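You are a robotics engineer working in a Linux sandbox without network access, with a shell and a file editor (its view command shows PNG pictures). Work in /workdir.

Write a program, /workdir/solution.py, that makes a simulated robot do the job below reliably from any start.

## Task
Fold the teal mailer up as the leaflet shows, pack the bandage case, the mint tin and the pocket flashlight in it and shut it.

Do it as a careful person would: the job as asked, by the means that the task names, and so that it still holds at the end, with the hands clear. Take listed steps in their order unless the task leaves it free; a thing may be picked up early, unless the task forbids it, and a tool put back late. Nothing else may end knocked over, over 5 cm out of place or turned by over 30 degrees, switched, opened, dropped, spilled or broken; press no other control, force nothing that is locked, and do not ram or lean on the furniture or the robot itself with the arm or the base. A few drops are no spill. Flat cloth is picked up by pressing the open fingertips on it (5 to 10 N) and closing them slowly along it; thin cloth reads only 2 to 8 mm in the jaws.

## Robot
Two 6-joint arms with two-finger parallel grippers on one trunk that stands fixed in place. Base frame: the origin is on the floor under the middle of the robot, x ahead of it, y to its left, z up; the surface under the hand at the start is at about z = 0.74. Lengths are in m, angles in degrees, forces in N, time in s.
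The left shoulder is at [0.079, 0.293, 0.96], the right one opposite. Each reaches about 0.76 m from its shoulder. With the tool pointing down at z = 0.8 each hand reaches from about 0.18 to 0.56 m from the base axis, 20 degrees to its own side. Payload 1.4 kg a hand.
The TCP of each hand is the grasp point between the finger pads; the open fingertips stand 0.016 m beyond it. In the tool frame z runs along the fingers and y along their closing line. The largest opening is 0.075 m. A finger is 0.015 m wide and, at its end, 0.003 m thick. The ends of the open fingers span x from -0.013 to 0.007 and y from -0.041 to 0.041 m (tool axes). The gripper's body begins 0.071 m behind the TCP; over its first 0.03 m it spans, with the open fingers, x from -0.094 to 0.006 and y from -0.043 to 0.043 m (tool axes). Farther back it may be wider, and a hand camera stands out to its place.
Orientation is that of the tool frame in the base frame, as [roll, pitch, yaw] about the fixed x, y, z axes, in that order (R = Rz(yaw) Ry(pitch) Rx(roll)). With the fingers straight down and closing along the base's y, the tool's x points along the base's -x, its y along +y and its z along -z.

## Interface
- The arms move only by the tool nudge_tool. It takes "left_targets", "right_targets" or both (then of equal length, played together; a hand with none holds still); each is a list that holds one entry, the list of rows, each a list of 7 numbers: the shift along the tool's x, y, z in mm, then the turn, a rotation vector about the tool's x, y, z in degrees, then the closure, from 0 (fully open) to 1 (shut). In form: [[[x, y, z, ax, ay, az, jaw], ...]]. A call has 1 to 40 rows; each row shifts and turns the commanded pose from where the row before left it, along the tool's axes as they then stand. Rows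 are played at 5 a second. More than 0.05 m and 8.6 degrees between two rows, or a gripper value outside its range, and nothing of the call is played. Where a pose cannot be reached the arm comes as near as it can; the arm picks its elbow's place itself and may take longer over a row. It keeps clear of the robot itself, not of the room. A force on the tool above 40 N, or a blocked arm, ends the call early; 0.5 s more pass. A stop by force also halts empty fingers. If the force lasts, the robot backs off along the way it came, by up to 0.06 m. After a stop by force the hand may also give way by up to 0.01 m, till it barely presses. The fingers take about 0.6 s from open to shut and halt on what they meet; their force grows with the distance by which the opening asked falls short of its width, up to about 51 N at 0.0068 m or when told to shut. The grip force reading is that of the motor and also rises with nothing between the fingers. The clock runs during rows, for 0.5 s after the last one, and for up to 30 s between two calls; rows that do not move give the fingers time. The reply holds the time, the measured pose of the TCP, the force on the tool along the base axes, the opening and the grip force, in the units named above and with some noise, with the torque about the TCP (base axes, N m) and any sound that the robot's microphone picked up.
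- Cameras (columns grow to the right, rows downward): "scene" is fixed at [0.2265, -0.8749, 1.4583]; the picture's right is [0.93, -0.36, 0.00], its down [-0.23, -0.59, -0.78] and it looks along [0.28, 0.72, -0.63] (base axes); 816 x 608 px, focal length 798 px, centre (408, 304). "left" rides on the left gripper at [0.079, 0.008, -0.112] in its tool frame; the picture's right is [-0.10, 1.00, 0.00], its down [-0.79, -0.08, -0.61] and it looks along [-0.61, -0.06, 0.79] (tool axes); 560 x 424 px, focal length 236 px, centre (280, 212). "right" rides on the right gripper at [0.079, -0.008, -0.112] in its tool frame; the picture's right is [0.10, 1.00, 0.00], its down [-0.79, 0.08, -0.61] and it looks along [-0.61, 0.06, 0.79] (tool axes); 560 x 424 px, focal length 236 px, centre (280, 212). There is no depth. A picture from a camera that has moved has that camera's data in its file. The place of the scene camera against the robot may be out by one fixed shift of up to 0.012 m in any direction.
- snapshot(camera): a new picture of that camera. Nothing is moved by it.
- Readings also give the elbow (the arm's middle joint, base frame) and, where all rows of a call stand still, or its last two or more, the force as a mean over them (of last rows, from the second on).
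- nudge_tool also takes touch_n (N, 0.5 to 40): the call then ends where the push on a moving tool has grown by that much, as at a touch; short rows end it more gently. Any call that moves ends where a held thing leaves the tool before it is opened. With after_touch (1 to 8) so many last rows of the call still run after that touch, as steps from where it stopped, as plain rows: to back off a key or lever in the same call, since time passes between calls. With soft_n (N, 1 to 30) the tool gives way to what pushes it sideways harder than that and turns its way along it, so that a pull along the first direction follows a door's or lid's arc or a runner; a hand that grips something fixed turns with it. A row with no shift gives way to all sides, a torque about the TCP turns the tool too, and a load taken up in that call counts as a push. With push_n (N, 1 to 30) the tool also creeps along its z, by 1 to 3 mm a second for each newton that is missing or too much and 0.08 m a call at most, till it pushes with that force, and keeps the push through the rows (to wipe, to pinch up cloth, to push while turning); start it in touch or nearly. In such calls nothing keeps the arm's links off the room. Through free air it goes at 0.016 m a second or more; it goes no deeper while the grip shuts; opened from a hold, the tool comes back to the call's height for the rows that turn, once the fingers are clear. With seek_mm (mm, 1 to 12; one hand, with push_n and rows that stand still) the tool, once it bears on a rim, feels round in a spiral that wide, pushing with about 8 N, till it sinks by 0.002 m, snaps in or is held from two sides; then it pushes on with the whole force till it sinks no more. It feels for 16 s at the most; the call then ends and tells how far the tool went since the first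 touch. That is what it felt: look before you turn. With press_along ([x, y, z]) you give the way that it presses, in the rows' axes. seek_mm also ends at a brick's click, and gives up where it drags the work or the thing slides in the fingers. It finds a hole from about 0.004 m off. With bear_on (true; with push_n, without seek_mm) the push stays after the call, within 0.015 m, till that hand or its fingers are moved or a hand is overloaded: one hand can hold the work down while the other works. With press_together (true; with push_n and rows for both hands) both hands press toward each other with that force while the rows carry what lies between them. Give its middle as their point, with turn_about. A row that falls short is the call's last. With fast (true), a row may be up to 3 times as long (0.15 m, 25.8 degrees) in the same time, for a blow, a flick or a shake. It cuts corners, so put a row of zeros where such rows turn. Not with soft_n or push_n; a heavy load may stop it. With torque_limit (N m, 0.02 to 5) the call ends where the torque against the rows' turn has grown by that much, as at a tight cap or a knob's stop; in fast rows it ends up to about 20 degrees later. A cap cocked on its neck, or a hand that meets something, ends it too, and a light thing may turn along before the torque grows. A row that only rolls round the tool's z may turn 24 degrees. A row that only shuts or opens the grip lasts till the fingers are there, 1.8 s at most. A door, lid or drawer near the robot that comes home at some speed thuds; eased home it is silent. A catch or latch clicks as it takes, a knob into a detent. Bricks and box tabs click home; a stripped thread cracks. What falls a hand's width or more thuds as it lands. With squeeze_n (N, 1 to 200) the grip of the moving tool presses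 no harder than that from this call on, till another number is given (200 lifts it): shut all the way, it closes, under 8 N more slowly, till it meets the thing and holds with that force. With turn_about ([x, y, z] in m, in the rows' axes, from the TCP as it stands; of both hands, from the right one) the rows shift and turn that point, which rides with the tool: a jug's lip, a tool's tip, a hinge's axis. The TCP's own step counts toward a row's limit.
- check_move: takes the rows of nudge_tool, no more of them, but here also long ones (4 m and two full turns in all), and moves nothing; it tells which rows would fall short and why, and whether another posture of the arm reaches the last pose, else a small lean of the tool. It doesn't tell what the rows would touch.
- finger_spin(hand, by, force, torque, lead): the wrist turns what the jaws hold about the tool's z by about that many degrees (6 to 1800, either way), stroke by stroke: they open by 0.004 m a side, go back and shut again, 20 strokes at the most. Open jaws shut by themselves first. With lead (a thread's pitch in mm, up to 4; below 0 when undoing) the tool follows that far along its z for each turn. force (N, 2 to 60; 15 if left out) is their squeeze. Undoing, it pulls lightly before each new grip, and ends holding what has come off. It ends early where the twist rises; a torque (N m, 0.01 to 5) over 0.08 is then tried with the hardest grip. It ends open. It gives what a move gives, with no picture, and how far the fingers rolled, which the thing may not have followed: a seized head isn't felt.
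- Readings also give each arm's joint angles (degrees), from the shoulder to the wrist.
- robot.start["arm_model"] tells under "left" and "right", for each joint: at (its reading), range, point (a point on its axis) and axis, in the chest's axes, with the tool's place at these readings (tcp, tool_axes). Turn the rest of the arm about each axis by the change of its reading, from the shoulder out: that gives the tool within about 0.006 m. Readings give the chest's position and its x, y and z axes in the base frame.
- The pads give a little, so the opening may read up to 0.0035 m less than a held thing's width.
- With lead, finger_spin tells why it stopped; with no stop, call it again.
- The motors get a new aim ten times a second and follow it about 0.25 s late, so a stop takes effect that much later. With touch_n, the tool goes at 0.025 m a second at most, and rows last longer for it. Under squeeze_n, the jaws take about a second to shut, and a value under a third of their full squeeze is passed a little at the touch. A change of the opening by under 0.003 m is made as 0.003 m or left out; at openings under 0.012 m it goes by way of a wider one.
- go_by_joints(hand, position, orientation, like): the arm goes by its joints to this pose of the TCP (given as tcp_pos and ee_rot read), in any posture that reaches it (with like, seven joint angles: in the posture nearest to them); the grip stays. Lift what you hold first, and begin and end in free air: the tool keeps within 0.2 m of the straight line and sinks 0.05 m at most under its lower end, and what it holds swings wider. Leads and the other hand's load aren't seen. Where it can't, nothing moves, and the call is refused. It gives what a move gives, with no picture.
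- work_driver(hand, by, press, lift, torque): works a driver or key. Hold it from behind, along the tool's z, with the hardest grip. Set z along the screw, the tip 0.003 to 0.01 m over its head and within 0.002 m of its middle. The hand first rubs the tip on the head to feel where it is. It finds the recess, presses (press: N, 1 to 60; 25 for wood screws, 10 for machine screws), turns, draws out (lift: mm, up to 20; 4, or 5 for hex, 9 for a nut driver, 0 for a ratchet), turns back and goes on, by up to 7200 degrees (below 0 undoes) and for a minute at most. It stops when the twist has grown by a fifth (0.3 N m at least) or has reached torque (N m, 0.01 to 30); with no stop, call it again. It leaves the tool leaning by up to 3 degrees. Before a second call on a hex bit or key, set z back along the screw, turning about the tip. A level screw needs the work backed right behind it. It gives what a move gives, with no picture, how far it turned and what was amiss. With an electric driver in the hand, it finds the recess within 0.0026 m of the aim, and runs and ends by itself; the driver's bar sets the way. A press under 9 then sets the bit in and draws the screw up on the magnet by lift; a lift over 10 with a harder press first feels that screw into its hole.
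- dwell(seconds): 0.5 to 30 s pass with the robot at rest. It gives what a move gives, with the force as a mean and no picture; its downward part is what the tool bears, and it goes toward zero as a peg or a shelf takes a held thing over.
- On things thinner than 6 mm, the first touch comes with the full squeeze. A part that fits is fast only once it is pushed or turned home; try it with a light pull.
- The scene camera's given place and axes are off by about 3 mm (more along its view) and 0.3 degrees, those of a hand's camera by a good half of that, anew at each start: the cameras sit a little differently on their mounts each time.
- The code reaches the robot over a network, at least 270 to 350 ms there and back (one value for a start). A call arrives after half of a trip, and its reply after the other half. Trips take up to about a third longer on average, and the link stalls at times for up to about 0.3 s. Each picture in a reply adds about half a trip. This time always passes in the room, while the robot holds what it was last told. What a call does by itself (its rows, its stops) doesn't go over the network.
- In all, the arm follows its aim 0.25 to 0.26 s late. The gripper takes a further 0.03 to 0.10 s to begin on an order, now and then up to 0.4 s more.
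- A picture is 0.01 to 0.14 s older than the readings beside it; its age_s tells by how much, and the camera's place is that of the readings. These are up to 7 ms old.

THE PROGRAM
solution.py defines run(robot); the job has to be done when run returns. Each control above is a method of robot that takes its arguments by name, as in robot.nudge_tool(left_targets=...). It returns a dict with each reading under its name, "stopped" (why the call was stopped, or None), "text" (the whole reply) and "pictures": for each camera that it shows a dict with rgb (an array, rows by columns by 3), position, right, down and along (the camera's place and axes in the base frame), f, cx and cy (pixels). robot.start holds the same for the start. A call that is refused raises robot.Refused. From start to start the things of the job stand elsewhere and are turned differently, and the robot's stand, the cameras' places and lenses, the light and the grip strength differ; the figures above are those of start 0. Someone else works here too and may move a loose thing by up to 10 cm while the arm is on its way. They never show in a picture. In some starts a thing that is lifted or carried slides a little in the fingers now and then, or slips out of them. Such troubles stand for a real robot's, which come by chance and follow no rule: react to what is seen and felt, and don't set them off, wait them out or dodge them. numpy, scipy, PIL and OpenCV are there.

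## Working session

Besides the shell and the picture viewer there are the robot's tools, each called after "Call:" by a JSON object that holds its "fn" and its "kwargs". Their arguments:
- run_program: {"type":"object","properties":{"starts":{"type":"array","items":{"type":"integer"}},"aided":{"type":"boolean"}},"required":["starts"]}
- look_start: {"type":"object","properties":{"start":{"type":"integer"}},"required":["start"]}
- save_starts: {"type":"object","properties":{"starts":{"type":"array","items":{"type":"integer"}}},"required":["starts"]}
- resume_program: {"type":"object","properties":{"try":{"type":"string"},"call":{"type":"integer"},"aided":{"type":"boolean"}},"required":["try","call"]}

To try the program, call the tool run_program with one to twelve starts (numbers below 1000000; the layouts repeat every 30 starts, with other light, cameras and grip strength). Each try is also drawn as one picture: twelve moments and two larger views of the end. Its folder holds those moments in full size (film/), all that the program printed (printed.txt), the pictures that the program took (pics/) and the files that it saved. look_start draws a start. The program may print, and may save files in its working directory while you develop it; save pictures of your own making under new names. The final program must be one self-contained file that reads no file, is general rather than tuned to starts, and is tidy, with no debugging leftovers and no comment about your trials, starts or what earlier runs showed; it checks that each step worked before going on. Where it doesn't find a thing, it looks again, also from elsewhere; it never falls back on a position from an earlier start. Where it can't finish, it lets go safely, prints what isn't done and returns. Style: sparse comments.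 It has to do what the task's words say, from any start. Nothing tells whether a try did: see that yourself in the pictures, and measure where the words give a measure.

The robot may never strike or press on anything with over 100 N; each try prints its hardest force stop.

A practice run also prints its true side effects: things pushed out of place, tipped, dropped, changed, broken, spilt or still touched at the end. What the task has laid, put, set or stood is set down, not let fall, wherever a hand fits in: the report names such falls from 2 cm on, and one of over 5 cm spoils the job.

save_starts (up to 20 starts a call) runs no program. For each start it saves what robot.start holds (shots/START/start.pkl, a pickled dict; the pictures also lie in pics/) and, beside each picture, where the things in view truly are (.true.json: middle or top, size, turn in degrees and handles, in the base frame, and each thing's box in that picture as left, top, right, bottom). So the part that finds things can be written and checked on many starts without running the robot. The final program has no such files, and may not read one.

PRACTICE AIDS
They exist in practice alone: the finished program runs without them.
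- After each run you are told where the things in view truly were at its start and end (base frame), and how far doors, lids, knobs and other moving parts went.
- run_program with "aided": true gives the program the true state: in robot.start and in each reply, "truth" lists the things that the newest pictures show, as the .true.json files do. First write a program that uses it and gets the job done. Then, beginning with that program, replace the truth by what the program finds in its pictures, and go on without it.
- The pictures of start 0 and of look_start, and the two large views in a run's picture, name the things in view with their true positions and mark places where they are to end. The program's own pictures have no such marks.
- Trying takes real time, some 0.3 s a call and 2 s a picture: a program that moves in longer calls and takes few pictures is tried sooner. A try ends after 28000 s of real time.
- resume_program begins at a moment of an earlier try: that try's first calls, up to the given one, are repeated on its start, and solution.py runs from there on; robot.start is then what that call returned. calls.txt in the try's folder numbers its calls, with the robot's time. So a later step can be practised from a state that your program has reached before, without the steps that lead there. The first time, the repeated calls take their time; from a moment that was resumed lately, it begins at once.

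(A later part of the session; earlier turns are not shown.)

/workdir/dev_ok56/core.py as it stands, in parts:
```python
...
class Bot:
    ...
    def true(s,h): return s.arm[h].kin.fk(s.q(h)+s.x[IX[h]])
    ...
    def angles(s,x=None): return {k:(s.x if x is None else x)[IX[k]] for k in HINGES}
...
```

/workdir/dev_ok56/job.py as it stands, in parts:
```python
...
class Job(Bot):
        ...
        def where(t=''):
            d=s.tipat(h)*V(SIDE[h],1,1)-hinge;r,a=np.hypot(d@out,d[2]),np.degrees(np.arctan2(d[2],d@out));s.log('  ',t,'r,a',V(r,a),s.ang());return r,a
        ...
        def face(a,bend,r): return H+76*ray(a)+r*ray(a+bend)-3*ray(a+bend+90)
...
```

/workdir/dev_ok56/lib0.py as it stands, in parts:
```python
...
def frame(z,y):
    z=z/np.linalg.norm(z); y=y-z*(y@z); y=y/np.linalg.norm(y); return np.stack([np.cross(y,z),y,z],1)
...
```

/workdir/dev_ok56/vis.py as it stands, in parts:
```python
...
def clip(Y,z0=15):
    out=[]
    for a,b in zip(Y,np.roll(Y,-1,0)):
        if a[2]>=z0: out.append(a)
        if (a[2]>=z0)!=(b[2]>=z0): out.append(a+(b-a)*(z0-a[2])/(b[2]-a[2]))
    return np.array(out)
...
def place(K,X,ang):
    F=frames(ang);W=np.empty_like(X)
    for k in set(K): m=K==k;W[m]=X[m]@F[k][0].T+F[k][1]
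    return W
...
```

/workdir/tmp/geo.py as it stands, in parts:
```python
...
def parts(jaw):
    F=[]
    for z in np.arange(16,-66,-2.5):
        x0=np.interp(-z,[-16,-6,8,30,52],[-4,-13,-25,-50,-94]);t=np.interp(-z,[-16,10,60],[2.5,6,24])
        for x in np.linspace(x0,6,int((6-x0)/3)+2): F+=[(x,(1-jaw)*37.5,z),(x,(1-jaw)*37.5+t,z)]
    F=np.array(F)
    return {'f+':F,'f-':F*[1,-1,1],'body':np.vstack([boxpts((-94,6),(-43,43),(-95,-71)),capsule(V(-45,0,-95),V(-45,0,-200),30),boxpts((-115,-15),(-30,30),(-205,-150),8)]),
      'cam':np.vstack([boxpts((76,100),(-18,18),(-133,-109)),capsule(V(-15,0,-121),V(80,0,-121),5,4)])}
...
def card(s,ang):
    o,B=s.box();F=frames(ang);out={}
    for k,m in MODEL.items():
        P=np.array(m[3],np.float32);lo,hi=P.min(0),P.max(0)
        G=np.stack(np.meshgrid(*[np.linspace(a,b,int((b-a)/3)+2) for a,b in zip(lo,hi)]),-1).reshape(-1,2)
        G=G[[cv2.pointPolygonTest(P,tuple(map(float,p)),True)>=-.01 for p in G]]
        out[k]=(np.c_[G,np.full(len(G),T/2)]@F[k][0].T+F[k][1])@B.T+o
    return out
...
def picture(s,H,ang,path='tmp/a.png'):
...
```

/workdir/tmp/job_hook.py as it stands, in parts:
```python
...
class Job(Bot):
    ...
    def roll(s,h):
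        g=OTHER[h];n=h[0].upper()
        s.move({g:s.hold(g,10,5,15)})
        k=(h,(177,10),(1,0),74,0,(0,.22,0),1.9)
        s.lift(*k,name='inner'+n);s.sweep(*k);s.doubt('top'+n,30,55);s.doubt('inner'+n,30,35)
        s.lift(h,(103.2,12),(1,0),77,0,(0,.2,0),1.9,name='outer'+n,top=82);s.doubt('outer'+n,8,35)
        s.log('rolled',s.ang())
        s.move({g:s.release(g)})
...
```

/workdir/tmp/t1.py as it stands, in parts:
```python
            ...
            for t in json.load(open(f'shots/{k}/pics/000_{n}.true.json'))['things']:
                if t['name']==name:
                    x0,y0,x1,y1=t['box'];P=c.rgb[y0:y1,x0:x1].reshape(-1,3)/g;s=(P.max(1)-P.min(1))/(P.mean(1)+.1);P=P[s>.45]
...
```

```bash
cd /workdir; sed -i "s/if t\['name'\]==name:/if t['name']==name and 'box' in t:/; s/^for i in range(3): print.*//" tmp/t1.py; python3 tmp/t1.py; cat > tmp/t2.py <<'E'
import pickle,json,numpy as np,cv2
ims=[]
for k in (1,3,6,9,13,16,20,24,25,28):
    st=pickle.load(open(f'shots/{k}/start.pkl','rb'))
    for name in('bandage case','mint tin','pocket flashlight'):
        best=None
        for n in('left','right'):
            for t in json.load(open(f'shots/{k}/pics/000_{n}.true.json'))['things']:
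                if t['name']==name and 'box' in t:
                    x0,y0,x1,y1=t['box'];a=(x1-x0)*(y1-y0)
                    if best is None or a>best[0]: best=(a,n,(x0+x1)//2,(y0+y1)//2)
        if best:
            im=cv2.copyMakeBorder(st['pictures'][best[1]]['rgb'],50,50,50,50,0);ims.append(cv2.resize(im[best[3]:best[3]+100,best[2]:best[2]+100],None,fx=1.5,fy=1.5))
ims=ims[:24];ims+=[ims[0]*0]*(24-len(ims))
cv2.imwrite('tmp/a.png',np.vstack([np.hstack(ims[i:i+8]) for i in range(0,24,8)])[...,::-1])
E
python3 tmp/t2.py
```

```text
bandage case 78
[[ 0.51  0.17  0.16 -2.88  0.49  0.51]
 [ 0.9   0.28  0.3  -2.32  0.56  0.9 ]
 [ 1.12  0.34  0.37 -1.84  0.66  1.12]
 [ 1.22  0.44  0.46 -1.19  0.73  1.22]
 [ 1.34  0.66  0.67  0.38  0.77  1.34]]
mint tin 75
[[  0.15   0.32   0.19 129.77   0.44   0.32]
 [  0.22   0.43   0.26 133.52   0.47   0.43]
 [  0.37   0.78   0.49 136.05   0.49   0.78]
 [  0.45   0.87   0.57 137.47   0.53   0.87]
 [  0.51   0.94   0.62 140.01   0.57   0.94]]
pocket flashlight 67
[[ 0.7   0.57  0.16 45.66  0.56  0.7 ]
 [ 0.81  0.66  0.22 46.12  0.68  0.81]
 [ 1.04  0.87  0.27 46.8   0.74  1.04]
 [ 1.19  1.02  0.31 47.39  0.76  1.19]
 [ 1.28  1.1   0.42 47.97  0.78  1.28]]
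```

View /workdir/tmp/a.png

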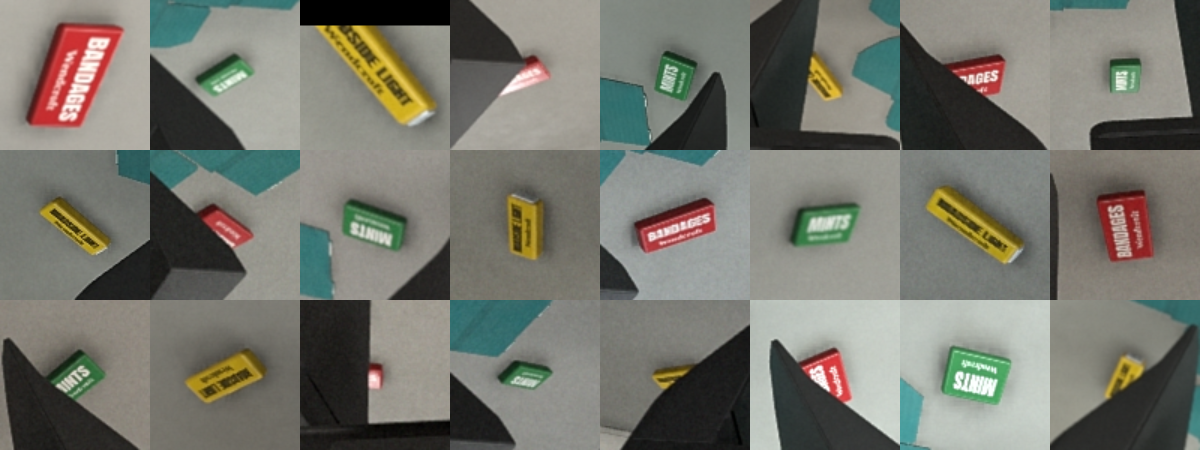

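```bash
cd /workdir; mkdir -p src
cat > src/a_geo.py <<'E'
import re
import cv2
import numpy as np
from scipy.ndimage import map_coordinates
from scipy.spatial.transform import Rotation
HANDS=('left','right');SIDE={'left':-1,'right':1};OTHER={'left':'right','right':'left'}
TABLE=740.;CARD=2.5
def V(*a): return np.array(a,float)
UP=V(0,0,1);DOWN=np.diag([-1.,1,-1])
def norm(v): return np.linalg.norm(v)
def unit(v): return np.asarray(v,float)/norm(v)
def sind(a): return np.sin(np.radians(a))
def cosd(a): return np.cos(np.radians(a))
def ray(a): return V(cosd(a),sind(a))
def heading(v): return np.degrees(np.arctan2(v[1],v[0]))
def wrap(a,period=360): return (a+period/2)%period-period/2
def rv(v): return cv2.Rodrigues(np.radians(np.asarray(v,float)))[0]
def logR(R): return np.degrees(Rotation.from_matrix(R).as_rotvec())
def Rz(a): return rv([0,0,a])
def posed(points,pose):
    """Points of a thing on the table at pose (x, y, yaw), in the base frame."""
    return np.asarray(points,float)@Rz(pose[2]).T+V(pose[0],pose[1],TABLE)
def grid(*axes): return np.stack(np.meshgrid(*axes,indexing='ij'),-1).reshape(-1,len(axes))
def border(polygon,step):
    """Points along a closed polygon and its direction at each."""
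    points,tangents=[],[];polygon=np.asarray(polygon,float)
    for a,b in zip(polygon,np.roll(polygon,-1,0)):
        n=max(1,round(norm(b-a)/step));points+=[a+(b-a)*(i+.5)/n for i in range(n)];tangents+=[unit(b-a)]*n
    return np.array(points),np.array(tangents)
def rectangle(x,y,z=0): return np.array([(-x,-y,z),(x,-y,z),(x,y,z),(-x,y,z)],float)
class Chain:
    """Kinematics of one arm's six moving joints."""
    MOVING=[0,1,3,4,5,6]
    def __init__(s,model,chest):
        s.at=np.array(model['at'])[s.MOVING];s.range=np.array(model['range'])[s.MOVING]
        s.axes=np.array([unit(model['axis'][i]) for i in s.MOVING]);s.points=np.array(model['point'])[s.MOVING]*1000+chest
        s.p0=np.array(model['tcp'])*1000+chest;s.R0=Rotation.from_matrix(np.array(model['tool_axes']).T).as_matrix()
    def links(s,q):
        R,t,axes,points=np.eye(3),np.zeros(3),[],[]
        for axis,point,turn in zip(s.axes,s.points,q-s.at):
            axes.append(R@axis);points.append(R@point+t);Q=rv(axis*turn);t=t+R@(point-Q@point);R=R@Q
        return R@s.p0+t,R@s.R0,np.array(axes),np.array(points)
    def pose(s,q): return s.links(q)[:2]
    def jacobian(s,q):
        p,R,axes,points=s.links(q)
        return p,R,np.vstack([np.cross(axes,p-points).T*np.pi/180,axes.T])
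    def solve(s,p,R,q):
        """Joint angles near q for a tool pose, and the error that is left."""
        weight=V(1,1,1,3,3,3)
        for _ in range(40):
            p1,R1,J=s.jacobian(q);error=np.r_[p-p1,logR(R@R1.T)]*weight
            if np.abs(error).max()<.02: break
            J=J*weight[:,None];step=np.linalg.solve(J.T@J+.02*np.eye(6),J.T@error);q=q+step*min(1,20/np.abs(step).max())
        return q,norm(error)
    def margin(s,q): return min((q-s.range[:,0]).min(),(s.range[:,1]-q).min())
def arc(x,y,r,a0,a1,n=5): return [tuple(V(x,y)+r*ray(a)) for a in np.linspace(a0,a1,n)]
def blank():
    """Each panel's parent, crease point, outward direction and outline. X is right, Y toward the lid."""
    panels={'base':(None,None,None,[(-103.2,-61.5),(103.2,-61.5),(103.2,61.5),(-103.2,61.5)]),
       'front':('base',(0,-61.5),(0,-1),[(-99.8,-61.5),(-99.8,-132)]+arc(0,-132,10,180,0,7)+[(99.8,-132),(99.8,-61.5)]),
       'back':('base',(0,61.5),(0,1),[(-99.8,61.5),(99.8,61.5),(99.8,132.6),(-99.8,132.6)]),
       'lid':('back',(0,132.6),(0,1),[(-92.2,132.6),(92.2,132.6),(92.2,252),(-92.2,252)]),
       'tuck':('lid',(0,252),(0,1),[(-88,252),(88,252)]+arc(68,296,20,0,90)+arc(-68,296,20,90,180))}
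    ear=[(99.8,64.5),(158,64.5),(158,115),(137,129),(99.8,129)]
    sides={'front ear':('front',[(x,-y) for x,y in np.roll(ear,-1,0)[::-1]]),'back ear':('back',ear),
        'outer':('base',[(103.2,-61.5),(174.3,-61.5),(174.3,61.5),(103.2,61.5)]),
        'top':('outer',[(174.3,-61.5),(181.1,-61.5),(181.1,61.5),(174.3,61.5)]),
        'inner':('top',[(181.1,-58.5),(251,-56),(251,56),(181.1,58.5)]),
        'wing':('lid',[(92.2,135.6),(102.2,136.6),(119.2,144.6),(138.2,162.6),(154.2,185.6),(155.2,222.6),(92.2,243.6)])}
    for hand,side in SIDE.items():
        for name,(parent,outline) in sides.items():
            parent=f'{hand} {parent}' if parent in sides else parent
            panels[f'{hand} {name}']=(parent,(side*outline[0][0],0),(side,0),[(side*x,y) for x,y in outline][::side])
    return {name:(*panel[:3],np.array(panel[3])) for name,panel in panels.items()}
PANELS=blank();CREASES=list(PANELS)[1:]
EDGES={name:border(panel[3],6) for name,panel in PANELS.items()}
def frames(angles):
    """Turn and shift that take each panel from the flat blank to its folded place."""
    out={'base':(np.eye(3),np.zeros(3))}
    for name in CREASES:
        parent,crease,outward,_=PANELS[name];R,t=out[parent]
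        Q=rv(V(outward[1],-outward[0],0)*angles[name]);c=V(*crease,CARD/2);out[name]=R@Q,t+R@(c-Q@c)
    return out
def fold(names,flat,angles):
    out=np.empty_like(flat)
    for name,(R,t) in frames(angles).items(): mine=names==name;out[mine]=flat[mine]@R.T+t
    return out
def card_points(angles,step=24):
    """Points spread over the card and round its panels."""
    out=[]
    for name,(R,t) in frames(angles).items():
        outline=PANELS[name][3];middle=outline.mean(0)
        P=np.vstack([middle+(border(outline,step/k)[0]-middle)*k for k in(.9,.5)])
        out.append(np.c_[P,np.full(len(P),CARD/2)]@R.T+t)
    return np.vstack(out)
E
cat > src/b_vis.py <<'E'
ITEMS={'bandage case':(358,85,52),'mint tin':(136,60,42),'pocket flashlight':(47,76,28)}
ITEM_HEIGHT=16
def white_level(picture):
    pixels=np.asarray(picture['rgb'],float).reshape(-1,3);light=pixels.mean(1)
    plain=(light>70)&(np.ptp(pixels,axis=1)<.3*light)
    return np.median(pixels[plain],0) if plain.sum()>500 else np.full(3,135.)
class View:
    """A picture with its camera; R and p are the camera's best known pose."""
    def __init__(s,name,picture,white):
        s.name=name;s.f=picture['f'];s.centre=V(picture['cx'],picture['cy'])-.5
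        s.p=s.p0=np.array(picture['position'])*1000
        s.R=s.R0=Rotation.from_matrix(np.stack([picture['right'],picture['down'],picture['along']],1)).as_matrix()
        s.image=(np.asarray(picture['rgb'])/white).astype(np.float32);r,g,b=np.moveaxis(s.image,2,0)
        s.light=s.image.mean(2);s.chroma=(g+b)/2-r;s.h,s.w=s.light.shape
        s.teal=2*(np.minimum(g,b)-r-np.maximum(0,g-b-.05))/(g+b+.15)
        s.clear=np.clip((s.light-.4)/.25,0,1);s.maps={}
    def project(s,X,pose=None):
        R,p=pose or (s.R,s.p);Y=(X-p)@R
        return Y[...,:2]/np.maximum(Y[...,2:],1e-3)*s.f+s.centre,Y[...,2]
    def ground(s,pixel,height):
        d=s.R@V(*(pixel-s.centre)/s.f,1);return s.p+d*(TABLE+height-s.p[2])/min(d[2],-1e-3)
    def blobs(s,item):
        hue,saturation,value=np.moveaxis(cv2.cvtColor(cv2.GaussianBlur(s.image,(0,0),.6),cv2.COLOR_RGB2HSV),2,0)
        mask=np.uint8((abs(wrap(hue-ITEMS[item][0]))<16)&(saturation>.33)&(value>.25))
        mask=cv2.morphologyEx(mask,cv2.MORPH_CLOSE,np.ones((5,5),np.uint8))
        return [cv2.convexHull(c) for c in cv2.findContours(mask,cv2.RETR_EXTERNAL,cv2.CHAIN_APPROX_NONE)[0] if cv2.contourArea(c)>30]
    def evidence(s,kind):
        """Per pixel: 1 where the kind's colour shows, -1 where it doesn't, 0 where the dark robot may hide it."""
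        if kind not in s.maps:
            if kind in ITEMS:
                shows=np.zeros((s.h,s.w),np.float32)
                for hull in s.blobs(kind): cv2.fillConvexPoly(shows,hull,1)
            else: shows=np.clip((s.teal-{'card':.16,'print':.06}[kind])/.14,0,1)
            s.maps[kind]=np.pad(cv2.GaussianBlur(shows-(1-shows)*s.clear,(0,0),1.2),1)
        return s.maps[kind]
    def sample(s,kind,X):
        pixel=np.clip(s.project(X)[0]+1,0,(s.w+1,s.h+1)).astype(np.float32)
        return cv2.remap(s.evidence(kind),pixel,None,cv2.INTER_LINEAR)
def seek(views,kind,shape,centre,span,step,rounds=3,pull=0):
    """The pose on the table at which a shape's weighted points fit the views best, and the score per view."""
    points,weights=shape;best,span,step=V(*centre),V(*span),V(*step)
    for _ in range(rounds):
        xs,ys,yaws=(b+np.arange(-round(r/d),round(r/d)+1)*d for b,r,d in zip(best,span,step))
        shifts=grid(xs,ys,[0]);away=pull*np.hypot(*(shifts[:,:2]-centre[:2]).T);top=-np.inf
        for yaw in yaws:
            X=posed(points,(0,0,yaw))+shifts[:,None];scores=np.array([v.sample(kind,X)@weights for v in views])
            total=scores.sum(0)-away-2*pull*abs(yaw-centre[2]);i=total.argmax()
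            if total[i]>top: top,best,each=total[i],V(*shifts[i,:2],yaw),scores[:,i]
        span,step=step,step/3
    return best,each
def weighted(inside,outside=()):
    weights=[np.full(len(part),sign/len(part)) for part,sign in((inside,1),(outside,-1)) if len(part)]
    return np.vstack([inside,*outside]),np.concatenate(weights)/len(weights)
def item_shape(item):
    _,length,width=ITEMS[item]
    rims=[border(rectangle(length/2-d,width/2-d,z),8)[0] for d,z in((1.5,1),(1.5,ITEM_HEIGHT-1),(8,8))]
    return weighted(np.vstack(rims),border(rectangle(length/2+20,width/2+20,8),14)[0])
def find_item(views,item):
    """The item's pose and a score up to 1, from the view that shows it best."""
    found=None,0
    for view in views:
        for hull in sorted(view.blobs(item),key=cv2.contourArea)[-4:]:
            p=view.ground(hull[:,0].mean(0),10)
            if not(100<p[0]<900 and abs(p[1])<750): continue
            pose,score=seek([view],item,item_shape(item),(*p[:2],0),(36,36,90),(6,6,10))
            if score[0]>found[1]: found=pose,score[0]
    return found
def on_leaflet(u,v):
    """Points of the leaning leaflet; its frame starts at the left foot, X along the foot."""
    P=grid(u,v);return np.c_[P[:,0],P[:,1]*cosd(60),P[:,1]*sind(60)]
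def leaflet_shape():
    drawn=[on_leaflet((85,108,131),(33,48,63)),on_leaflet((260,285,310,335,363),(13,41,70)),on_leaflet((58,160,262),(130,150)),on_leaflet((60,160,262,365),(225,))]
    plain=[on_leaflet((15,40,180,205,240,383,408),(15,45,75)),on_leaflet((265,310,355),(88,)),on_leaflet((110,212,340,390),(120,160))]
    return weighted(np.vstack(drawn),np.vstack(plain))
def silhouette(view,pose,angles,scale):
    """Mask of the card as a camera at pose, in the box's frame, sees it, and each panel's seen face."""
    R,p=pose;mask=np.zeros((round(view.h*scale),round(view.w*scale)),np.uint8);faces={}
    for name,(Q,t) in frames(angles).items():
        z=CARD*((p-t)@Q[:,2]>CARD/2);corners=PANELS[name][3]
        Y=(np.c_[corners,np.full(len(corners),z)]@Q.T+t-p)@R;kept=[]
        for a,b in zip(Y,np.roll(Y,-1,0)):
            if a[2]>=15: kept.append(a)
            if (a[2]>=15)!=(b[2]>=15): kept.append(a+(b-a)*(15-a[2])/(b[2]-a[2]))
        if len(kept)>2:
            Y=np.array(kept);pixels=(Y[:,:2]/Y[:,2:]*view.f+view.centre+.5)*scale-.5
            cv2.fillPoly(mask,[np.round(pixels*8).astype(np.int32)],1,shift=3);faces[name]=Q,t,z
    return mask,faces
def outline(view,pose,angles):
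    """Along the card's silhouette: panel names, points of the flat blank, pixels and outward normals."""
    mask,faces=silhouette(view,pose,angles,2);parts=[(np.zeros(0,str),np.zeros((0,3)),np.zeros((0,2)),np.zeros((0,2)))]
    for name,(Q,t,z) in faces.items():
        points,tangents=EDGES[name];flat=np.c_[points,np.full(len(points),z)];X=flat@Q.T+t
        pixels,depth=view.project(X,pose);along=view.project(X+tangents@Q.T[:2],pose)[0]-pixels
        normals=along[:,::-1]*V(-1,1)/(np.hypot(*along.T)[:,None]+1e-9)*(1 if z else -1)
        keep=(depth>25)&(pixels>3).all(1)&(pixels<(view.w-4,view.h-4)).all(1)
        for gap in(1.5,3):
            at=np.round(np.clip((pixels+gap*normals)*2+.5,0,V(*mask.shape[::-1])-1)).astype(int);keep&=mask[at[:,1],at[:,0]]==0
        parts.append((np.full(keep.sum(),name),flat[keep],pixels[keep],normals[keep]))
    return [np.concatenate(column) for column in zip(*parts)]
def find_edges(view,pixels,normals,radius):
    """Offsets along the normals to the nearest step from card to background, and where there is one."""
    ds=.5 if radius<8 else 1;offsets=np.arange(-radius-3,radius+3.01,ds);k,j,n=int(3/ds),int(1/ds),len(offsets)
    line=pixels[:,None]+offsets[None,:,None]*normals[:,None]
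    teal,chroma,light=(map_coordinates(a,[line[...,1],line[...,0]],order=1,mode='nearest') for a in(view.teal,view.chroma,view.light))
    drop=chroma[:,k-j:n-k-j]-chroma[:,k+j:n-k+j];offsets=offsets[k:-k]
    edge=(teal[:,:-2*k]>.25)&(teal[:,2*k:]<.17)&(light[:,2*k:]>.65*light[:,:-2*k])&(drop>.06)
    edge[:,1:]&=drop[:,1:]>=drop[:,:-1];edge[:,:-1]&=drop[:,:-1]>=drop[:,1:];edge[:,[0,-1]]=False
    rows=np.arange(len(pixels));i=np.where(edge,abs(offsets),1e9).argmin(1);found=edge[rows,i];i=np.clip(i,1,len(offsets)-2)
    a,b,c=drop[rows,i-1],drop[rows,i],drop[rows,i+1]
    return offsets[i]+ds*np.clip(.5*(a-c)/np.minimum(a-2*b+c,-1e-6),-1,1),found
E
cat > tmp/t1.py <<'E'
import pickle,json,glob,time,sys
for f in('a_geo','b_vis'): exec(open(f'src/{f}.py').read())
flat={k:0 for k in CREASES};shape=weighted(card_points(flat,40));print(len(shape[0]));L={}
for k in range(30):
    st=pickle.load(open(f'shots/{k}/start.pkl','rb'));Tr={}
    for f in glob.glob(f'shots/{k}/pics/*.true.json'): Tr.update({t['name']:t for t in json.load(open(f))['things']})
    tr=lambda n:V(Tr[n]['centre'][0]*1000,Tr[n]['centre'][1]*1000,Tr[n]['yaw'])
    vs=[View(n,p,white_level(p)) for n,p in st['pictures'].items()];t=time.time()
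    b,sc=seek(vs,'card',shape,(420,0,0),(240,300,180),(20,20,8));e=b-tr('teal mailer');e[2]=wrap(e[2]);t1=time.time()
    out=f'{k} {e.round()} {sc.round(2)}'
    for it in ITEMS:
        p,s=find_item(vs[:1],it)
        if p is not None: e=p-tr(it);e[2]=wrap(e[2],180);out+=f' | {e.round()} {s:.2f}'
        else: out+=' | -'
    t2=time.time();l,sc=seek(vs[:1],'print',leaflet_shape(),(700,-200,-90),(300,300,45),(12,12,5));L[k]=l
    print(out,'|',l.round(),sc.round(2),*( [round(t1-t,1),round(t2-t1,1),round(time.time()-t2,1)] if k==0 else []))
print([v.name for v in vs]);pickle.dump(L,open('tmp/leaf.pkl','wb'))
E
python3 tmp/t1.py | sed -E 's/\. / /g; s/\.\]/]/g; s/ +/ /g'
```

```text
283
0 [-4 2 3] [0.85 0.82 0.58] | [ 15 -11 81] 0.48 | [ 6 12 -76] 0.78 | [ 1 9 -0] 0.89 | [ 721 -165 -98] [0.95] 1.2 0.1 0.2
1 [ 6 -12 1] [0.67 0.72 0.65] | [14 -1 -0] 0.88 | [17 -6 -6] 0.79 | [13 -4 7] 0.70 | [683 -71 -95] [0.88]
2 [ 7 18 2] [0.84 0.65 0.53] | [ 8 22 -1] 0.72 | - | [11 10 -1] 0.89 | [ 701 -135 -97] [0.91]
3 [ 5 16 -0] [0.71 0.85 0.26] | [-3 2 -1] 0.82 | - | [-3 -4 2] 0.87 | [ 784 -241 -96] [0.94]
4 [ 8 17 1] [0.67 0.51 0.49] | [ 3 -9 -8] 0.45 | - | [5 2 2] 0.85 | [585 -95 -69] [0.94]
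5 [ 8 -3 1] [0.78 0.76 0.32] | [11 10 -6] 0.72 | [17 12 16] 0.78 | [13 7 -0] 0.91 | [ 527 -185 -81] [0.93]
6 [ 9 -9 1] [0.59 0.79 0.74] | [ 5 -8 1] 0.92 | [ 4 -8 -2] 0.82 | [ 3 -10 3] 0.85 | [ 839 -213 -103] [0.89]
7 [7 4 1] [0.89 0.64 0.64] | [-0 3 -2] 0.63 | - | [-1 10 1] 0.92 | [ 741 -159 -84] [0.94]
8 [0 8 0] [0.5 0.78 0.59] | [ -0 -11 0] 0.86 | [ -1 -10 -1] 0.77 | [-4 -7 1] 0.66 | [651 -99 -98] [0.72]
9 [ 3 4 -0] [0.74 0.82 0.28] | [ -4 -13 2] 0.73 | [ 3 -11 0] 0.54 | [ -3 -14 0] 0.88 | [ 648 -267 -88] [0.93]
10 [ 9 -3 -1] [0.83 0.77 0.69] | [ 4 -8 3] 0.83 | [ 3 -6 87] 0.71 | [ 7 -4 7] 0.62 | [ 720 -53 -106] [0.89]
11 [11 11 0] [0.9 0.89 0.59] | [ 5 20 4] 0.56 | - | [9 8 0] 0.93 | [ 556 -296 -83] [0.94]
12 [1 8 1] [0.3 0.64 0.71] | [ 4 -9 1] 0.85 | [ -6 -14 5] 0.38 | [ 3 -14 -1] 0.91 | [ 676 -176 -104] [0.91]
13 [8 2 1] [0.71 0.66 0.78] | [-7 8 1] 0.91 | [-8 7 -1] 0.85 | [ 7 -1 51] 0.40 | [ 749 -225 -105] [0.9]
14 [19 5 2] [0.66 0.75 0.68] | [-14 12 -2] 0.79 | [-13 9 11] 0.65 | [-12 7 -3] 0.85 | [ 656 -285 -77] [0.93]
15 [ 7 16 -2] [0.71 0.86 0.61] | [-35 6 -2] 0.39 | [-7 -4 78] 0.64 | [-1 -6 3] 0.84 | [ 677 -152 -96] [0.9]
16 [-3 5 3] [0.67 0.82 0.46] | [-16 8 0] 0.81 | [-15 9 -81] 0.67 | [-15 8 -1] 0.88 | [ 471 -193 -84] [0.94]
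17 [-8 -2 0] [0.73 0.64 0.25] | - | [-15 -0 -31] 0.40 | [-5 2 0] 0.89 | [ 629 -276 -89] [0.92]
18 [ -3 -14 0] [0.74 0.42 0.51] | [ 22 1 -79] 0.31 | - | [ 4 -13 -5] 0.81 | [ 624 -280 -78] [0.5]
19 [-15 5 -1] [0.94 0.53 0.44] | [-11 -6 -23] 0.46 | [-12 5 87] 0.68 | [-16 4 1] 0.90 | [ 596 -303 -84] [0.94]
20 [-6 -2 0] [0.95 0.63 0.28] | [-10 2 -0] 0.90 | [-10 2 1] 0.83 | [-5 -5 1] 0.89 | [ 819 -109 -104] [0.9]
21 [-4 -6 -2] [0.79 0.61 0.65] | - | [-12 -5 -62] 0.65 | [-3 2 0] 0.87 | [ 731 -233 -89] [0.94]
22 [-8 5 -2] [0.79 0.58 0.64] | [-2 -1 -2] 0.77 | [ -3 -11 -8] 0.66 | [-5 -2 -1] 0.89 | [755 -96 -83] [0.94]
23 [ 6 -4 0] [0.82 0.67 0.76] | [ 3 -7 1] 0.86 | [ 2 -9 8] 0.80 | - | [ 760 -213 -104] [0.91]
24 [ 7 -8 -1] [0.84 0.86 0.66] | [ 2 -1 6] 0.82 | [ -3 -13 4] 0.28 | [ 2 -4 -2] 0.91 | [ 667 -196 -82] [0.92]
25 [-13 6 0] [0.88 0.53 0.6 ] | [-13 10 -22] 0.51 | [-22 -4 84] 0.57 | [-14 0 -1] 0.87 | [ 524 -151 -69] [0.94]
26 [ 7 -1 1] [0.82 0.63 0.64] | [12 -5 -1] 0.83 | [ 11 -18 13] 0.39 | [11 -3 1] 0.87 | [ 673 -299 -77] [0.92]
27 [ -1 -11 2] [0.14 0.64 0.85] | [-2 11 -0] 0.86 | [-4 10 -5] 0.50 | [ 2 9 -2] 0.86 | [ 620 -111 -92] [0.89]
28 [2 3 2] [0.57 0.68 0.5 ] | [-7 -7 0] 0.78 | [-6 -5 0] 0.78 | - | [ 613 -152 -87] [0.79]
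29 [ 4 7 -0] [0.89 0.76 0.3 ] | [-15 -28 15] 0.26 | [-0 -2 79] 0.72 | [2 4 1] 0.89 | [672 -89 -79] [0.94]
['scene', 'right', 'left']
```

```bash
cd /workdir; sed -i 's/(36,36,90),(6,6,10))/(30,30,90),(3,3,6),2)/' src/b_vis.py
cat > src/c_bot.py <<'E'
STIFFNESS=np.radians([80,80,80,10,10,10.])*1000
FRICTION=V(.28,.65,.55,.35,.42,.38)
SIZES={'left':6,'right':6,'box':3,'scene':6,'left mount':3,'right mount':3,**dict.fromkeys(CREASES,1)}
AT={name:np.arange(end-size,end) for (name,size),end in zip(SIZES.items(),np.cumsum(list(SIZES.values())))}
CAMERAS=('scene',*HANDS)
class Trouble(Exception):
    """A step didn't go as planned."""
class Goal:
    """True pose of the TCP, jaw closure, the force to put on the work and the tool point that puts it."""
    def __init__(s,p,R,jaw,F=(0,0,0),point=(0,0,16)): s.p=V(*p);s.R=R;s.jaw=jaw;s.F=V(*F);s.point=V(*point)
    def tip(s): return s.p+s.R@s.point
    def toward(s,other,u):
        R=s.R@rv(logR(s.R.T@other.R)*u);point=s.point+(other.point-s.point)*u
        return Goal(s.tip()+(other.tip()-s.tip())*u-R@point,R,s.jaw+(other.jaw-s.jaw)*u,s.F+(other.F-s.F)*u,point)
    def but(s,shift=(0,0,0),jaw=None,F=None): return Goal(s.p+shift,s.R,s.jaw if jaw is None else jaw,s.F if F is None else F,s.point)
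    def slack(s): return s.but(F=(0,0,0))
def aim(tip,along,plate,jaw=1,finger=None,F=(0,0,0),depth=16):
    """Goal with the fingers along one direction and their plates toward another; finger picks one of the two tips."""
    z=unit(along);x=unit(z*(plate@z)-plate);R=np.stack([x,np.cross(z,x),z],1)
    point=V(0,0 if finger is None else np.sign(finger@R[:,1])*(1-jaw)*37.5,depth)
    return Goal(tip-R@point,R,jaw,F,point)
class Command:
    """What an arm was last told: pose, joint angles, the way friction acts, a correction, and the goal behind it."""
    def __init__(s,pose,q,drag,trim,goal): s.pose,s.q,s.drag,s.trim,s.goal=pose,q,drag,trim,goal
class Bot:
    """Moves the soft arms to true poses, and tracks joint errors, cameras, box and creases in one Kalman filter."""
    def __init__(s,robot):
        s.robot=robot;s.last=robot.start;s.clicks=0;s.leaflet=None;s.held={};s.cmd={}
        s.white={name:white_level(picture) for name,picture in robot.start['pictures'].items()}
        s.chain={h:Chain(robot.start['arm_model'][h],V(*s.last['chest position'])*1000) for h in HANDS}
        s.x=np.zeros(sum(SIZES.values()));s.P=np.eye(len(s.x))*.1;s.doubt('scene',(8,8,8,0,0,0))
        for h in HANDS: s.doubt(h,(1,1.5,2,2.5,1.5,2));s.doubt(h+' mount',1.5);s.resync(h,1-s.opening(h)/75)
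    def call(s,control,**arguments):
        try: reply=getattr(s.robot,control)(**arguments)
        except s.robot.Refused as error: raise Trouble(str(error)) from error
        if 'left_tcp_pos' in reply: s.last=reply
        s.clicks+=str(reply.get('heard','')).count('click')
        return reply
    def reading(s,h): return V(*s.last[h+'_tcp_pos'])*1000,Rotation.from_euler('xyz',s.last[h+'_ee_rot'],degrees=True).as_matrix()
    def joints(s,h): return s.chain[h].solve(*s.reading(h),V(*s.last[h+'_joint angles'])[Chain.MOVING])[0]
    def true(s,h): return s.chain[h].pose(s.joints(h)+s.x[AT[h]])
    def force(s,h): return V(*s.last.get(h+'_mean force',s.last[h+'_contact_force']))
    def opening(s,h): return s.last[h+'_opening']*1000
    def goal(s,h): return s.cmd[h].goal
    def lag(s,h): p,R=s.true(h);return s.goal(h).tip()-p-R@s.goal(h).point
    def box(s): return s.x[AT['box']]
    def angle(s,crease): return s.x[AT[crease][0]]
    def angles(s): return dict(zip(CREASES,s.x[-len(CREASES):]))
    def tip_in_box(s,h): return (s.goal(h).tip()-s.lag(h)-posed((0,0,0),s.box()))@Rz(s.box()[2])
    def resync(s,h,jaw): s.cmd[h]=Command(s.reading(h),s.joints(h),np.zeros(6),np.zeros(6),Goal(*s.true(h),jaw))
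    def doubt(s,name,sigma,value=None):
        i=AT[name]
        if value is not None: s.x[i]=value;s.P[i,:]=0;s.P[:,i]=0
        s.P[i,i]+=np.square(sigma)
    def at(s,h,point,along=(0,0,-1),plate=(0,1,0),jaw=1,finger=None,F=(0,0,0),depth=16):
        """Goal in the box's frame, written for the right hand and mirrored for the left."""
        M=Rz(s.box()[2])*V(SIDE[h],1,1)
        return aim(posed((0,0,0),s.box())+M@point,M@along,M@plate,jaw,None if finger is None else M@finger,M@F,depth)
    def command(s,h,before,goal):
        """Aim beyond the goal by what the joints give under its force and their friction."""
        chain,offset=s.chain[h],s.x[AT[h]];q=chain.solve(goal.p,goal.R,before.q+offset)[0]-offset
        drag=np.clip(before.drag+(q-before.q)/.25,-1,1);trim=before.trim*np.exp(-np.abs(q-before.q).max()/15)
        J=chain.jacobian(q+offset)[2];torque=np.degrees(J[:3].T@goal.F)+J[3:].T@np.cross(goal.R@goal.point,goal.F)
        told=q+torque/STIFFNESS+drag*FRICTION+trim
        s.log_limit(h,told,goal)
        return Command(chain.pose(np.clip(told,chain.range[:,0]+1,chain.range[:,1]-1)),q,drag,trim,goal)
    def plan(s,ways,step,turn):
        """One command per row and hand, the hands keeping pace from goal to goal."""
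        plans={h:[s.cmd[h]] for h in ways}
        for i in range(max(map(len,ways.values()))):
            legs={h:(plans[h][-1].goal,way[min(i,len(way)-1)]) for h,way in ways.items()}
            n=max(max(norm(b.p-a.p)/step,norm(logR(a.R.T@b.R))/turn,norm(b.F-a.F)/4,abs(b.jaw-a.jaw)*3,1) for a,b in legs.values());n=int(np.ceil(n-1e-6))
            for k in range(n):
                new={h:s.command(h,plans[h][-1],a.toward(b,(k+1)/n)) for h,(a,b) in legs.items()};old={h:plans[h][-1].pose for h in ways}
                shifts={h:(c.pose[0]-old[h][0],logR(old[h][1].T@c.pose[1])) for h,c in new.items()}
                m=int(max(max(norm(d)/48,norm(w)/8.4) for d,w in shifts.values()))+1
                for h,c in new.items():
                    for u in np.arange(1,m+1)/m: plans[h].append(Command((old[h][0]+shifts[h][0]*u,old[h][1]@rv(shifts[h][1]*u)),c.q,c.drag,c.trim,c.goal))
        return plans
    def move(s,ways,step=30,turn=7,hold=0,**options):
        plans={h:plan+plan[-1:]*hold for h,plan in s.plan(ways,step,turn).items()}
        def row(a,b):
            (p0,R0),(p1,R1)=a.pose,b.pose
            return np.r_[R0.T@(p1-p0),logR(R0.T@R1),np.clip(b.goal.jaw,0,1)].round(5).tolist()
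        for first in range(0,max(map(len,plans.values()))-1,40):
            parts={h:plan[first:first+41] for h,plan in plans.items()}
            reply=s.call('nudge_tool',**{h+'_targets':[list(map(row,part,part[1:]))] for h,part in parts.items()},**options)
            short={h:int(re.search(r'row (\d+)',str(v)).group(1)) for h in ways for k,v in reply.items() if k.startswith(h+' hand out of reach')}
            for h,part in parts.items():
                s.cmd[h]=part[min(short.values(),default=-1)]
                if reply['stopped'] or h in short: s.resync(h,part[0].goal.jaw if reply['stopped'] else s.goal(h).jaw)
                s.doubt(h,.05+.25*np.minimum(np.abs(s.cmd[h].q-part[0].q)/10,1))
            if reply['stopped'] or short: raise Trouble(reply['stopped'] or 'a pose is out of reach')
    def settle(s,h,tolerance=1.,tries=2):
        for _ in range(tries):
            if norm(s.lag(h))<=tolerance: return
            c=s.cmd[h];error=c.q-s.joints(h);c.trim=c.trim+np.clip(error,-1,1)*.7;c.drag=np.clip(c.drag+error/1.2,-1,1)
            s.move({h:[c.goal]})
    def view(s,name):
        view=View(name,s.call('snapshot',camera=name)['pictures'][name],s.white[name])
        if name in HANDS:
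            view.q=s.joints(name);p,R=s.chain[name].pose(view.q);view.p0=R.T@(view.p0-p);view.R0=R.T@view.R0
        view.R,view.p=s.camera(view,s.x);return view
    def camera(s,view,x):
        error=x[AT[view.name]]
        if view.name=='scene': return rv(error[3:])@view.R0,view.p0+error[:3]
        p,R=s.chain[view.name].pose(view.q+error);return R@view.R0,p+R@(view.p0+x[AT[view.name+' mount']])
    def from_box(s,view,x):
        R,p=s.camera(view,x);B=Rz(x[AT['box']][2]);return B.T@R,B.T@(p-posed((0,0,0),x[AT['box']]))
    def match(s,view,x,radius):
        """Distances in pixels from the expected silhouette to the edges seen, and how they change with the state."""
        def angles(x): return dict(zip(CREASES,x[-len(CREASES):]))
        names,flat,pixels,normals=outline(view,s.from_box(view,x),angles(x));offsets,found=find_edges(view,pixels,normals,radius)
        names,flat,normals,pixels=names[found],flat[found],normals[found],(pixels+offsets[:,None]*normals)[found];X=fold(names,flat,angles(x))
        def errors(y,X): return ((view.project(X,s.from_box(view,y))[0]-pixels)*normals).sum(1)
        error=errors(x,X);J=np.zeros((len(error),len(x)))
        for name in('box',view.name,view.name+' mount',*CREASES):
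            for i in AT.get(name,()):
                y=x.copy();y[i]+=.02;J[:,i]=(errors(y,fold(names,flat,angles(y)) if name in CREASES else X)-error)/.02
        return error,J
    def refine(s,views,radii=(16,10,6,4,3,3)):
        x=s.x.copy();prior=np.linalg.inv(s.P)
        for radius in radii:
            error,J=map(np.concatenate,zip(*(s.match(view,x,radius) for view in views)));dx=0*x
            for scale in(radius/2,radius/4,radius/5):
                weight=1/(1+((error+J@dx)/scale)**2)**2/max(1.2,radius/2.5)**2
                H=J.T@(J*weight[:,None])+prior;dx=-np.linalg.solve(H,J.T@(weight*error)+prior@(x-s.x))
            x+=dx
        s.x,s.P=x,np.linalg.inv(H)
        for view in views: view.R,view.p=s.camera(view,x)
    def card_evidence(s,view):
        """Evidence for card at half size, without the leaflet's teal drawings."""
        evidence=cv2.resize(view.evidence('card')[1:-1,1:-1],(round(view.w/2),round(view.h/2)),interpolation=cv2.INTER_AREA)
        if s.leaflet is not None:
            pixels,depth=view.project(posed(on_leaflet(np.linspace(20,420,9),np.linspace(0,300,7)),s.leaflet))
            if (depth>60).sum()>2: cv2.fillConvexPoly(evidence,cv2.convexHull(np.int32(pixels[depth>60]/2)),0)
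        return evidence
    def stray(s,views):
        """Share of the teal in the views that lies off the expected card."""
        seen=off=0
        for view in views:
            teal=s.card_evidence(view)>.7;mask=silhouette(view,s.from_box(view,s.x),s.angles(),.5)[0]
            seen+=teal.sum();off+=(teal&(cv2.dilate(mask,np.ones((5,5),np.uint8))==0)).sum()
        return off/(seen+200)
    def scan(s,views,crease):
        """Try all angles of a crease, and take another than the expected one where the views speak for it."""
        seen=[(view,s.from_box(view,s.x),s.card_evidence(view)) for view in views];now=s.angle(crease)
        def score(a): return sum((silhouette(view,pose,{**s.angles(),crease:a},.5)[0]*e).sum()/200 for view,pose,e in seen)
        best=max(np.arange(-40 if 'ear' in crease or crease=='lid' else 0,125,5),key=lambda a:score(a)-abs(a-now)/60)
        if abs(best-now)>8 and score(best)-score(now)>.4: s.log('  scan',crease,now,best,score(best)-score(now));s.doubt(crease,5,best)
    def search(s,views,span=(120,120,30),step=(12,12,5)):
        pose,scores=seek(views,'card',weighted(card_points(s.angles(),40)),s.box(),span,step,pull=.0005)
        s.doubt('box',(8,8,3),pose);return scores
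    def look(s,*cameras,creases=()):
        """Update the filter from new pictures. Where they don't fit it, search for the box and the named creases."""
        views=[s.view(name) for name in cameras];before=s.x.copy(),s.P.copy();s.refine(views);stray=s.stray(views)
        if stray>.012:
            first=s.x,s.P;s.x,s.P=before;s.search(views)
            for crease in creases: s.scan(views,crease)
            s.refine(views);s.log('  searched',stray,s.stray(views),s.box())
            if s.stray(views)>.7*stray: s.x,s.P=first
        for view in views: view.R,view.p=s.camera(view,s.x)
        known=s.angles()
        for crease in creases: s.scan(views,crease)
        if known!=s.angles(): s.refine(views)
        s.show(views)
        return views
E
cat > src/dbg.py <<'E'
import pickle,inspect
class Debug:
    """mixin: logs, truth comparison, checkpoints"""
    T=None
    def __init__(s,robot,ck=None):
        s.calls=0;s.T={};s.fresh={};s.told={};s.said={};s.warned=-1;s.file=open('log.txt','a')
        if ck: s.__dict__.update(pickle.load(open(ck,'rb')));s.robot=robot;s.last=robot.start;s.truth(robot.start)
        else: s.truth(robot.start);super().__init__(robot)
    def truth(s,r):
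        if r.get('truth') is not None: s.fresh={t['name'].replace('teal mailer ',''):t for t in r['truth']};s.T.update(s.fresh)
    def log(s,*a): print(*['('+','.join(f'{v:.0f}' for v in x.ravel())+')' if isinstance(x,np.ndarray) else float(f'{x:.3g}') if isinstance(x,float) else x for x in a],file=s.file,flush=True)
    def call(s,control,**kw):
        r=super().call(control,**kw);s.calls+=1;s.truth(r)
        if r.get('stopped'): s.log('STOP',s.calls,r['stopped'][:160],s.ang())
        for k,v in r.items():
            if 'left_tcp_pos' in r and k not in('stopped','text','time_s','truth','pictures','arm_model','taken','stops so far') and not k.startswith(('left_','right_','chest')) and 'joints allow' not in k: s.log('EXTRA',s.calls,k[:60],str(v)[:160])
        return r
    def log_limit(s,h,q,g):
        c=s.chain[h]
        if c.margin(q)<1 and s.warned!=s.calls: s.warned=s.calls;s.log('LIMIT',s.calls,h,q,g.tip())
    def ang(s):
        ab=lambda n:''.join(w[0] for w in n.split()).upper()
        m=s.T.get('teal mailer')
        if not m: return ''
        new={ab(n):t['now'] for n,t in sorted(s.fresh.items()) if 'now' in t and abs(t['now']-s.told.get(ab(n),0))>2.5};s.told.update(new)
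        e=V(m['centre'][0]*1000,m['centre'][1]*1000,m['yaw'])-s.box();e[2]=wrap(e[2])
        return "| T{:+.0f},{:+.0f},{:+.0f}".format(*e)+(f" t{m['tilt']}" if m['tilt'] else '')+''.join(f" {k}={v:.0f}" for k,v in new.items())
    def show(s,views):
        tag=inspect.stack()[2].function;ims=[]
        for v in views:
            im=np.clip(v.image*130,0,255).astype(np.uint8)
            for u in outline(v,s.from_box(v,s.x),s.angles())[2]: cv2.circle(im,tuple(np.round(u*8).astype(int).tolist()),8,(255,0,0),-1,cv2.LINE_AA,3)
            ims.append(cv2.resize(im,None,fx=424/v.h,fy=424/v.h))
        cv2.imwrite(f'v{s.calls:03d}_{tag}.png',np.hstack(ims)[...,::-1])
        ab=lambda n:''.join(w[0] for w in n.split()) if ' ' in n else n
        new={k:v for k,v in s.angles().items() if abs(v-s.said.get(k,0))>2.5};s.said.update(new)
        s.log('look',s.calls,tag,f'{s.stray(views)*100:.1f}%',s.box(),' '.join(f'{ab(k)}={v:.0f}' for k,v in new.items()),s.ang())
    def check(s,name):
        d={k:v for k,v in s.__dict__.items() if k not in('robot','file','last')}
        pickle.dump(d,open(f'ck_{s.calls:03d}.pkl','wb'));s.log('CK',s.calls,name,f"{s.last['time_s']:.0f}s")
E
```

```text
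(no output)
```

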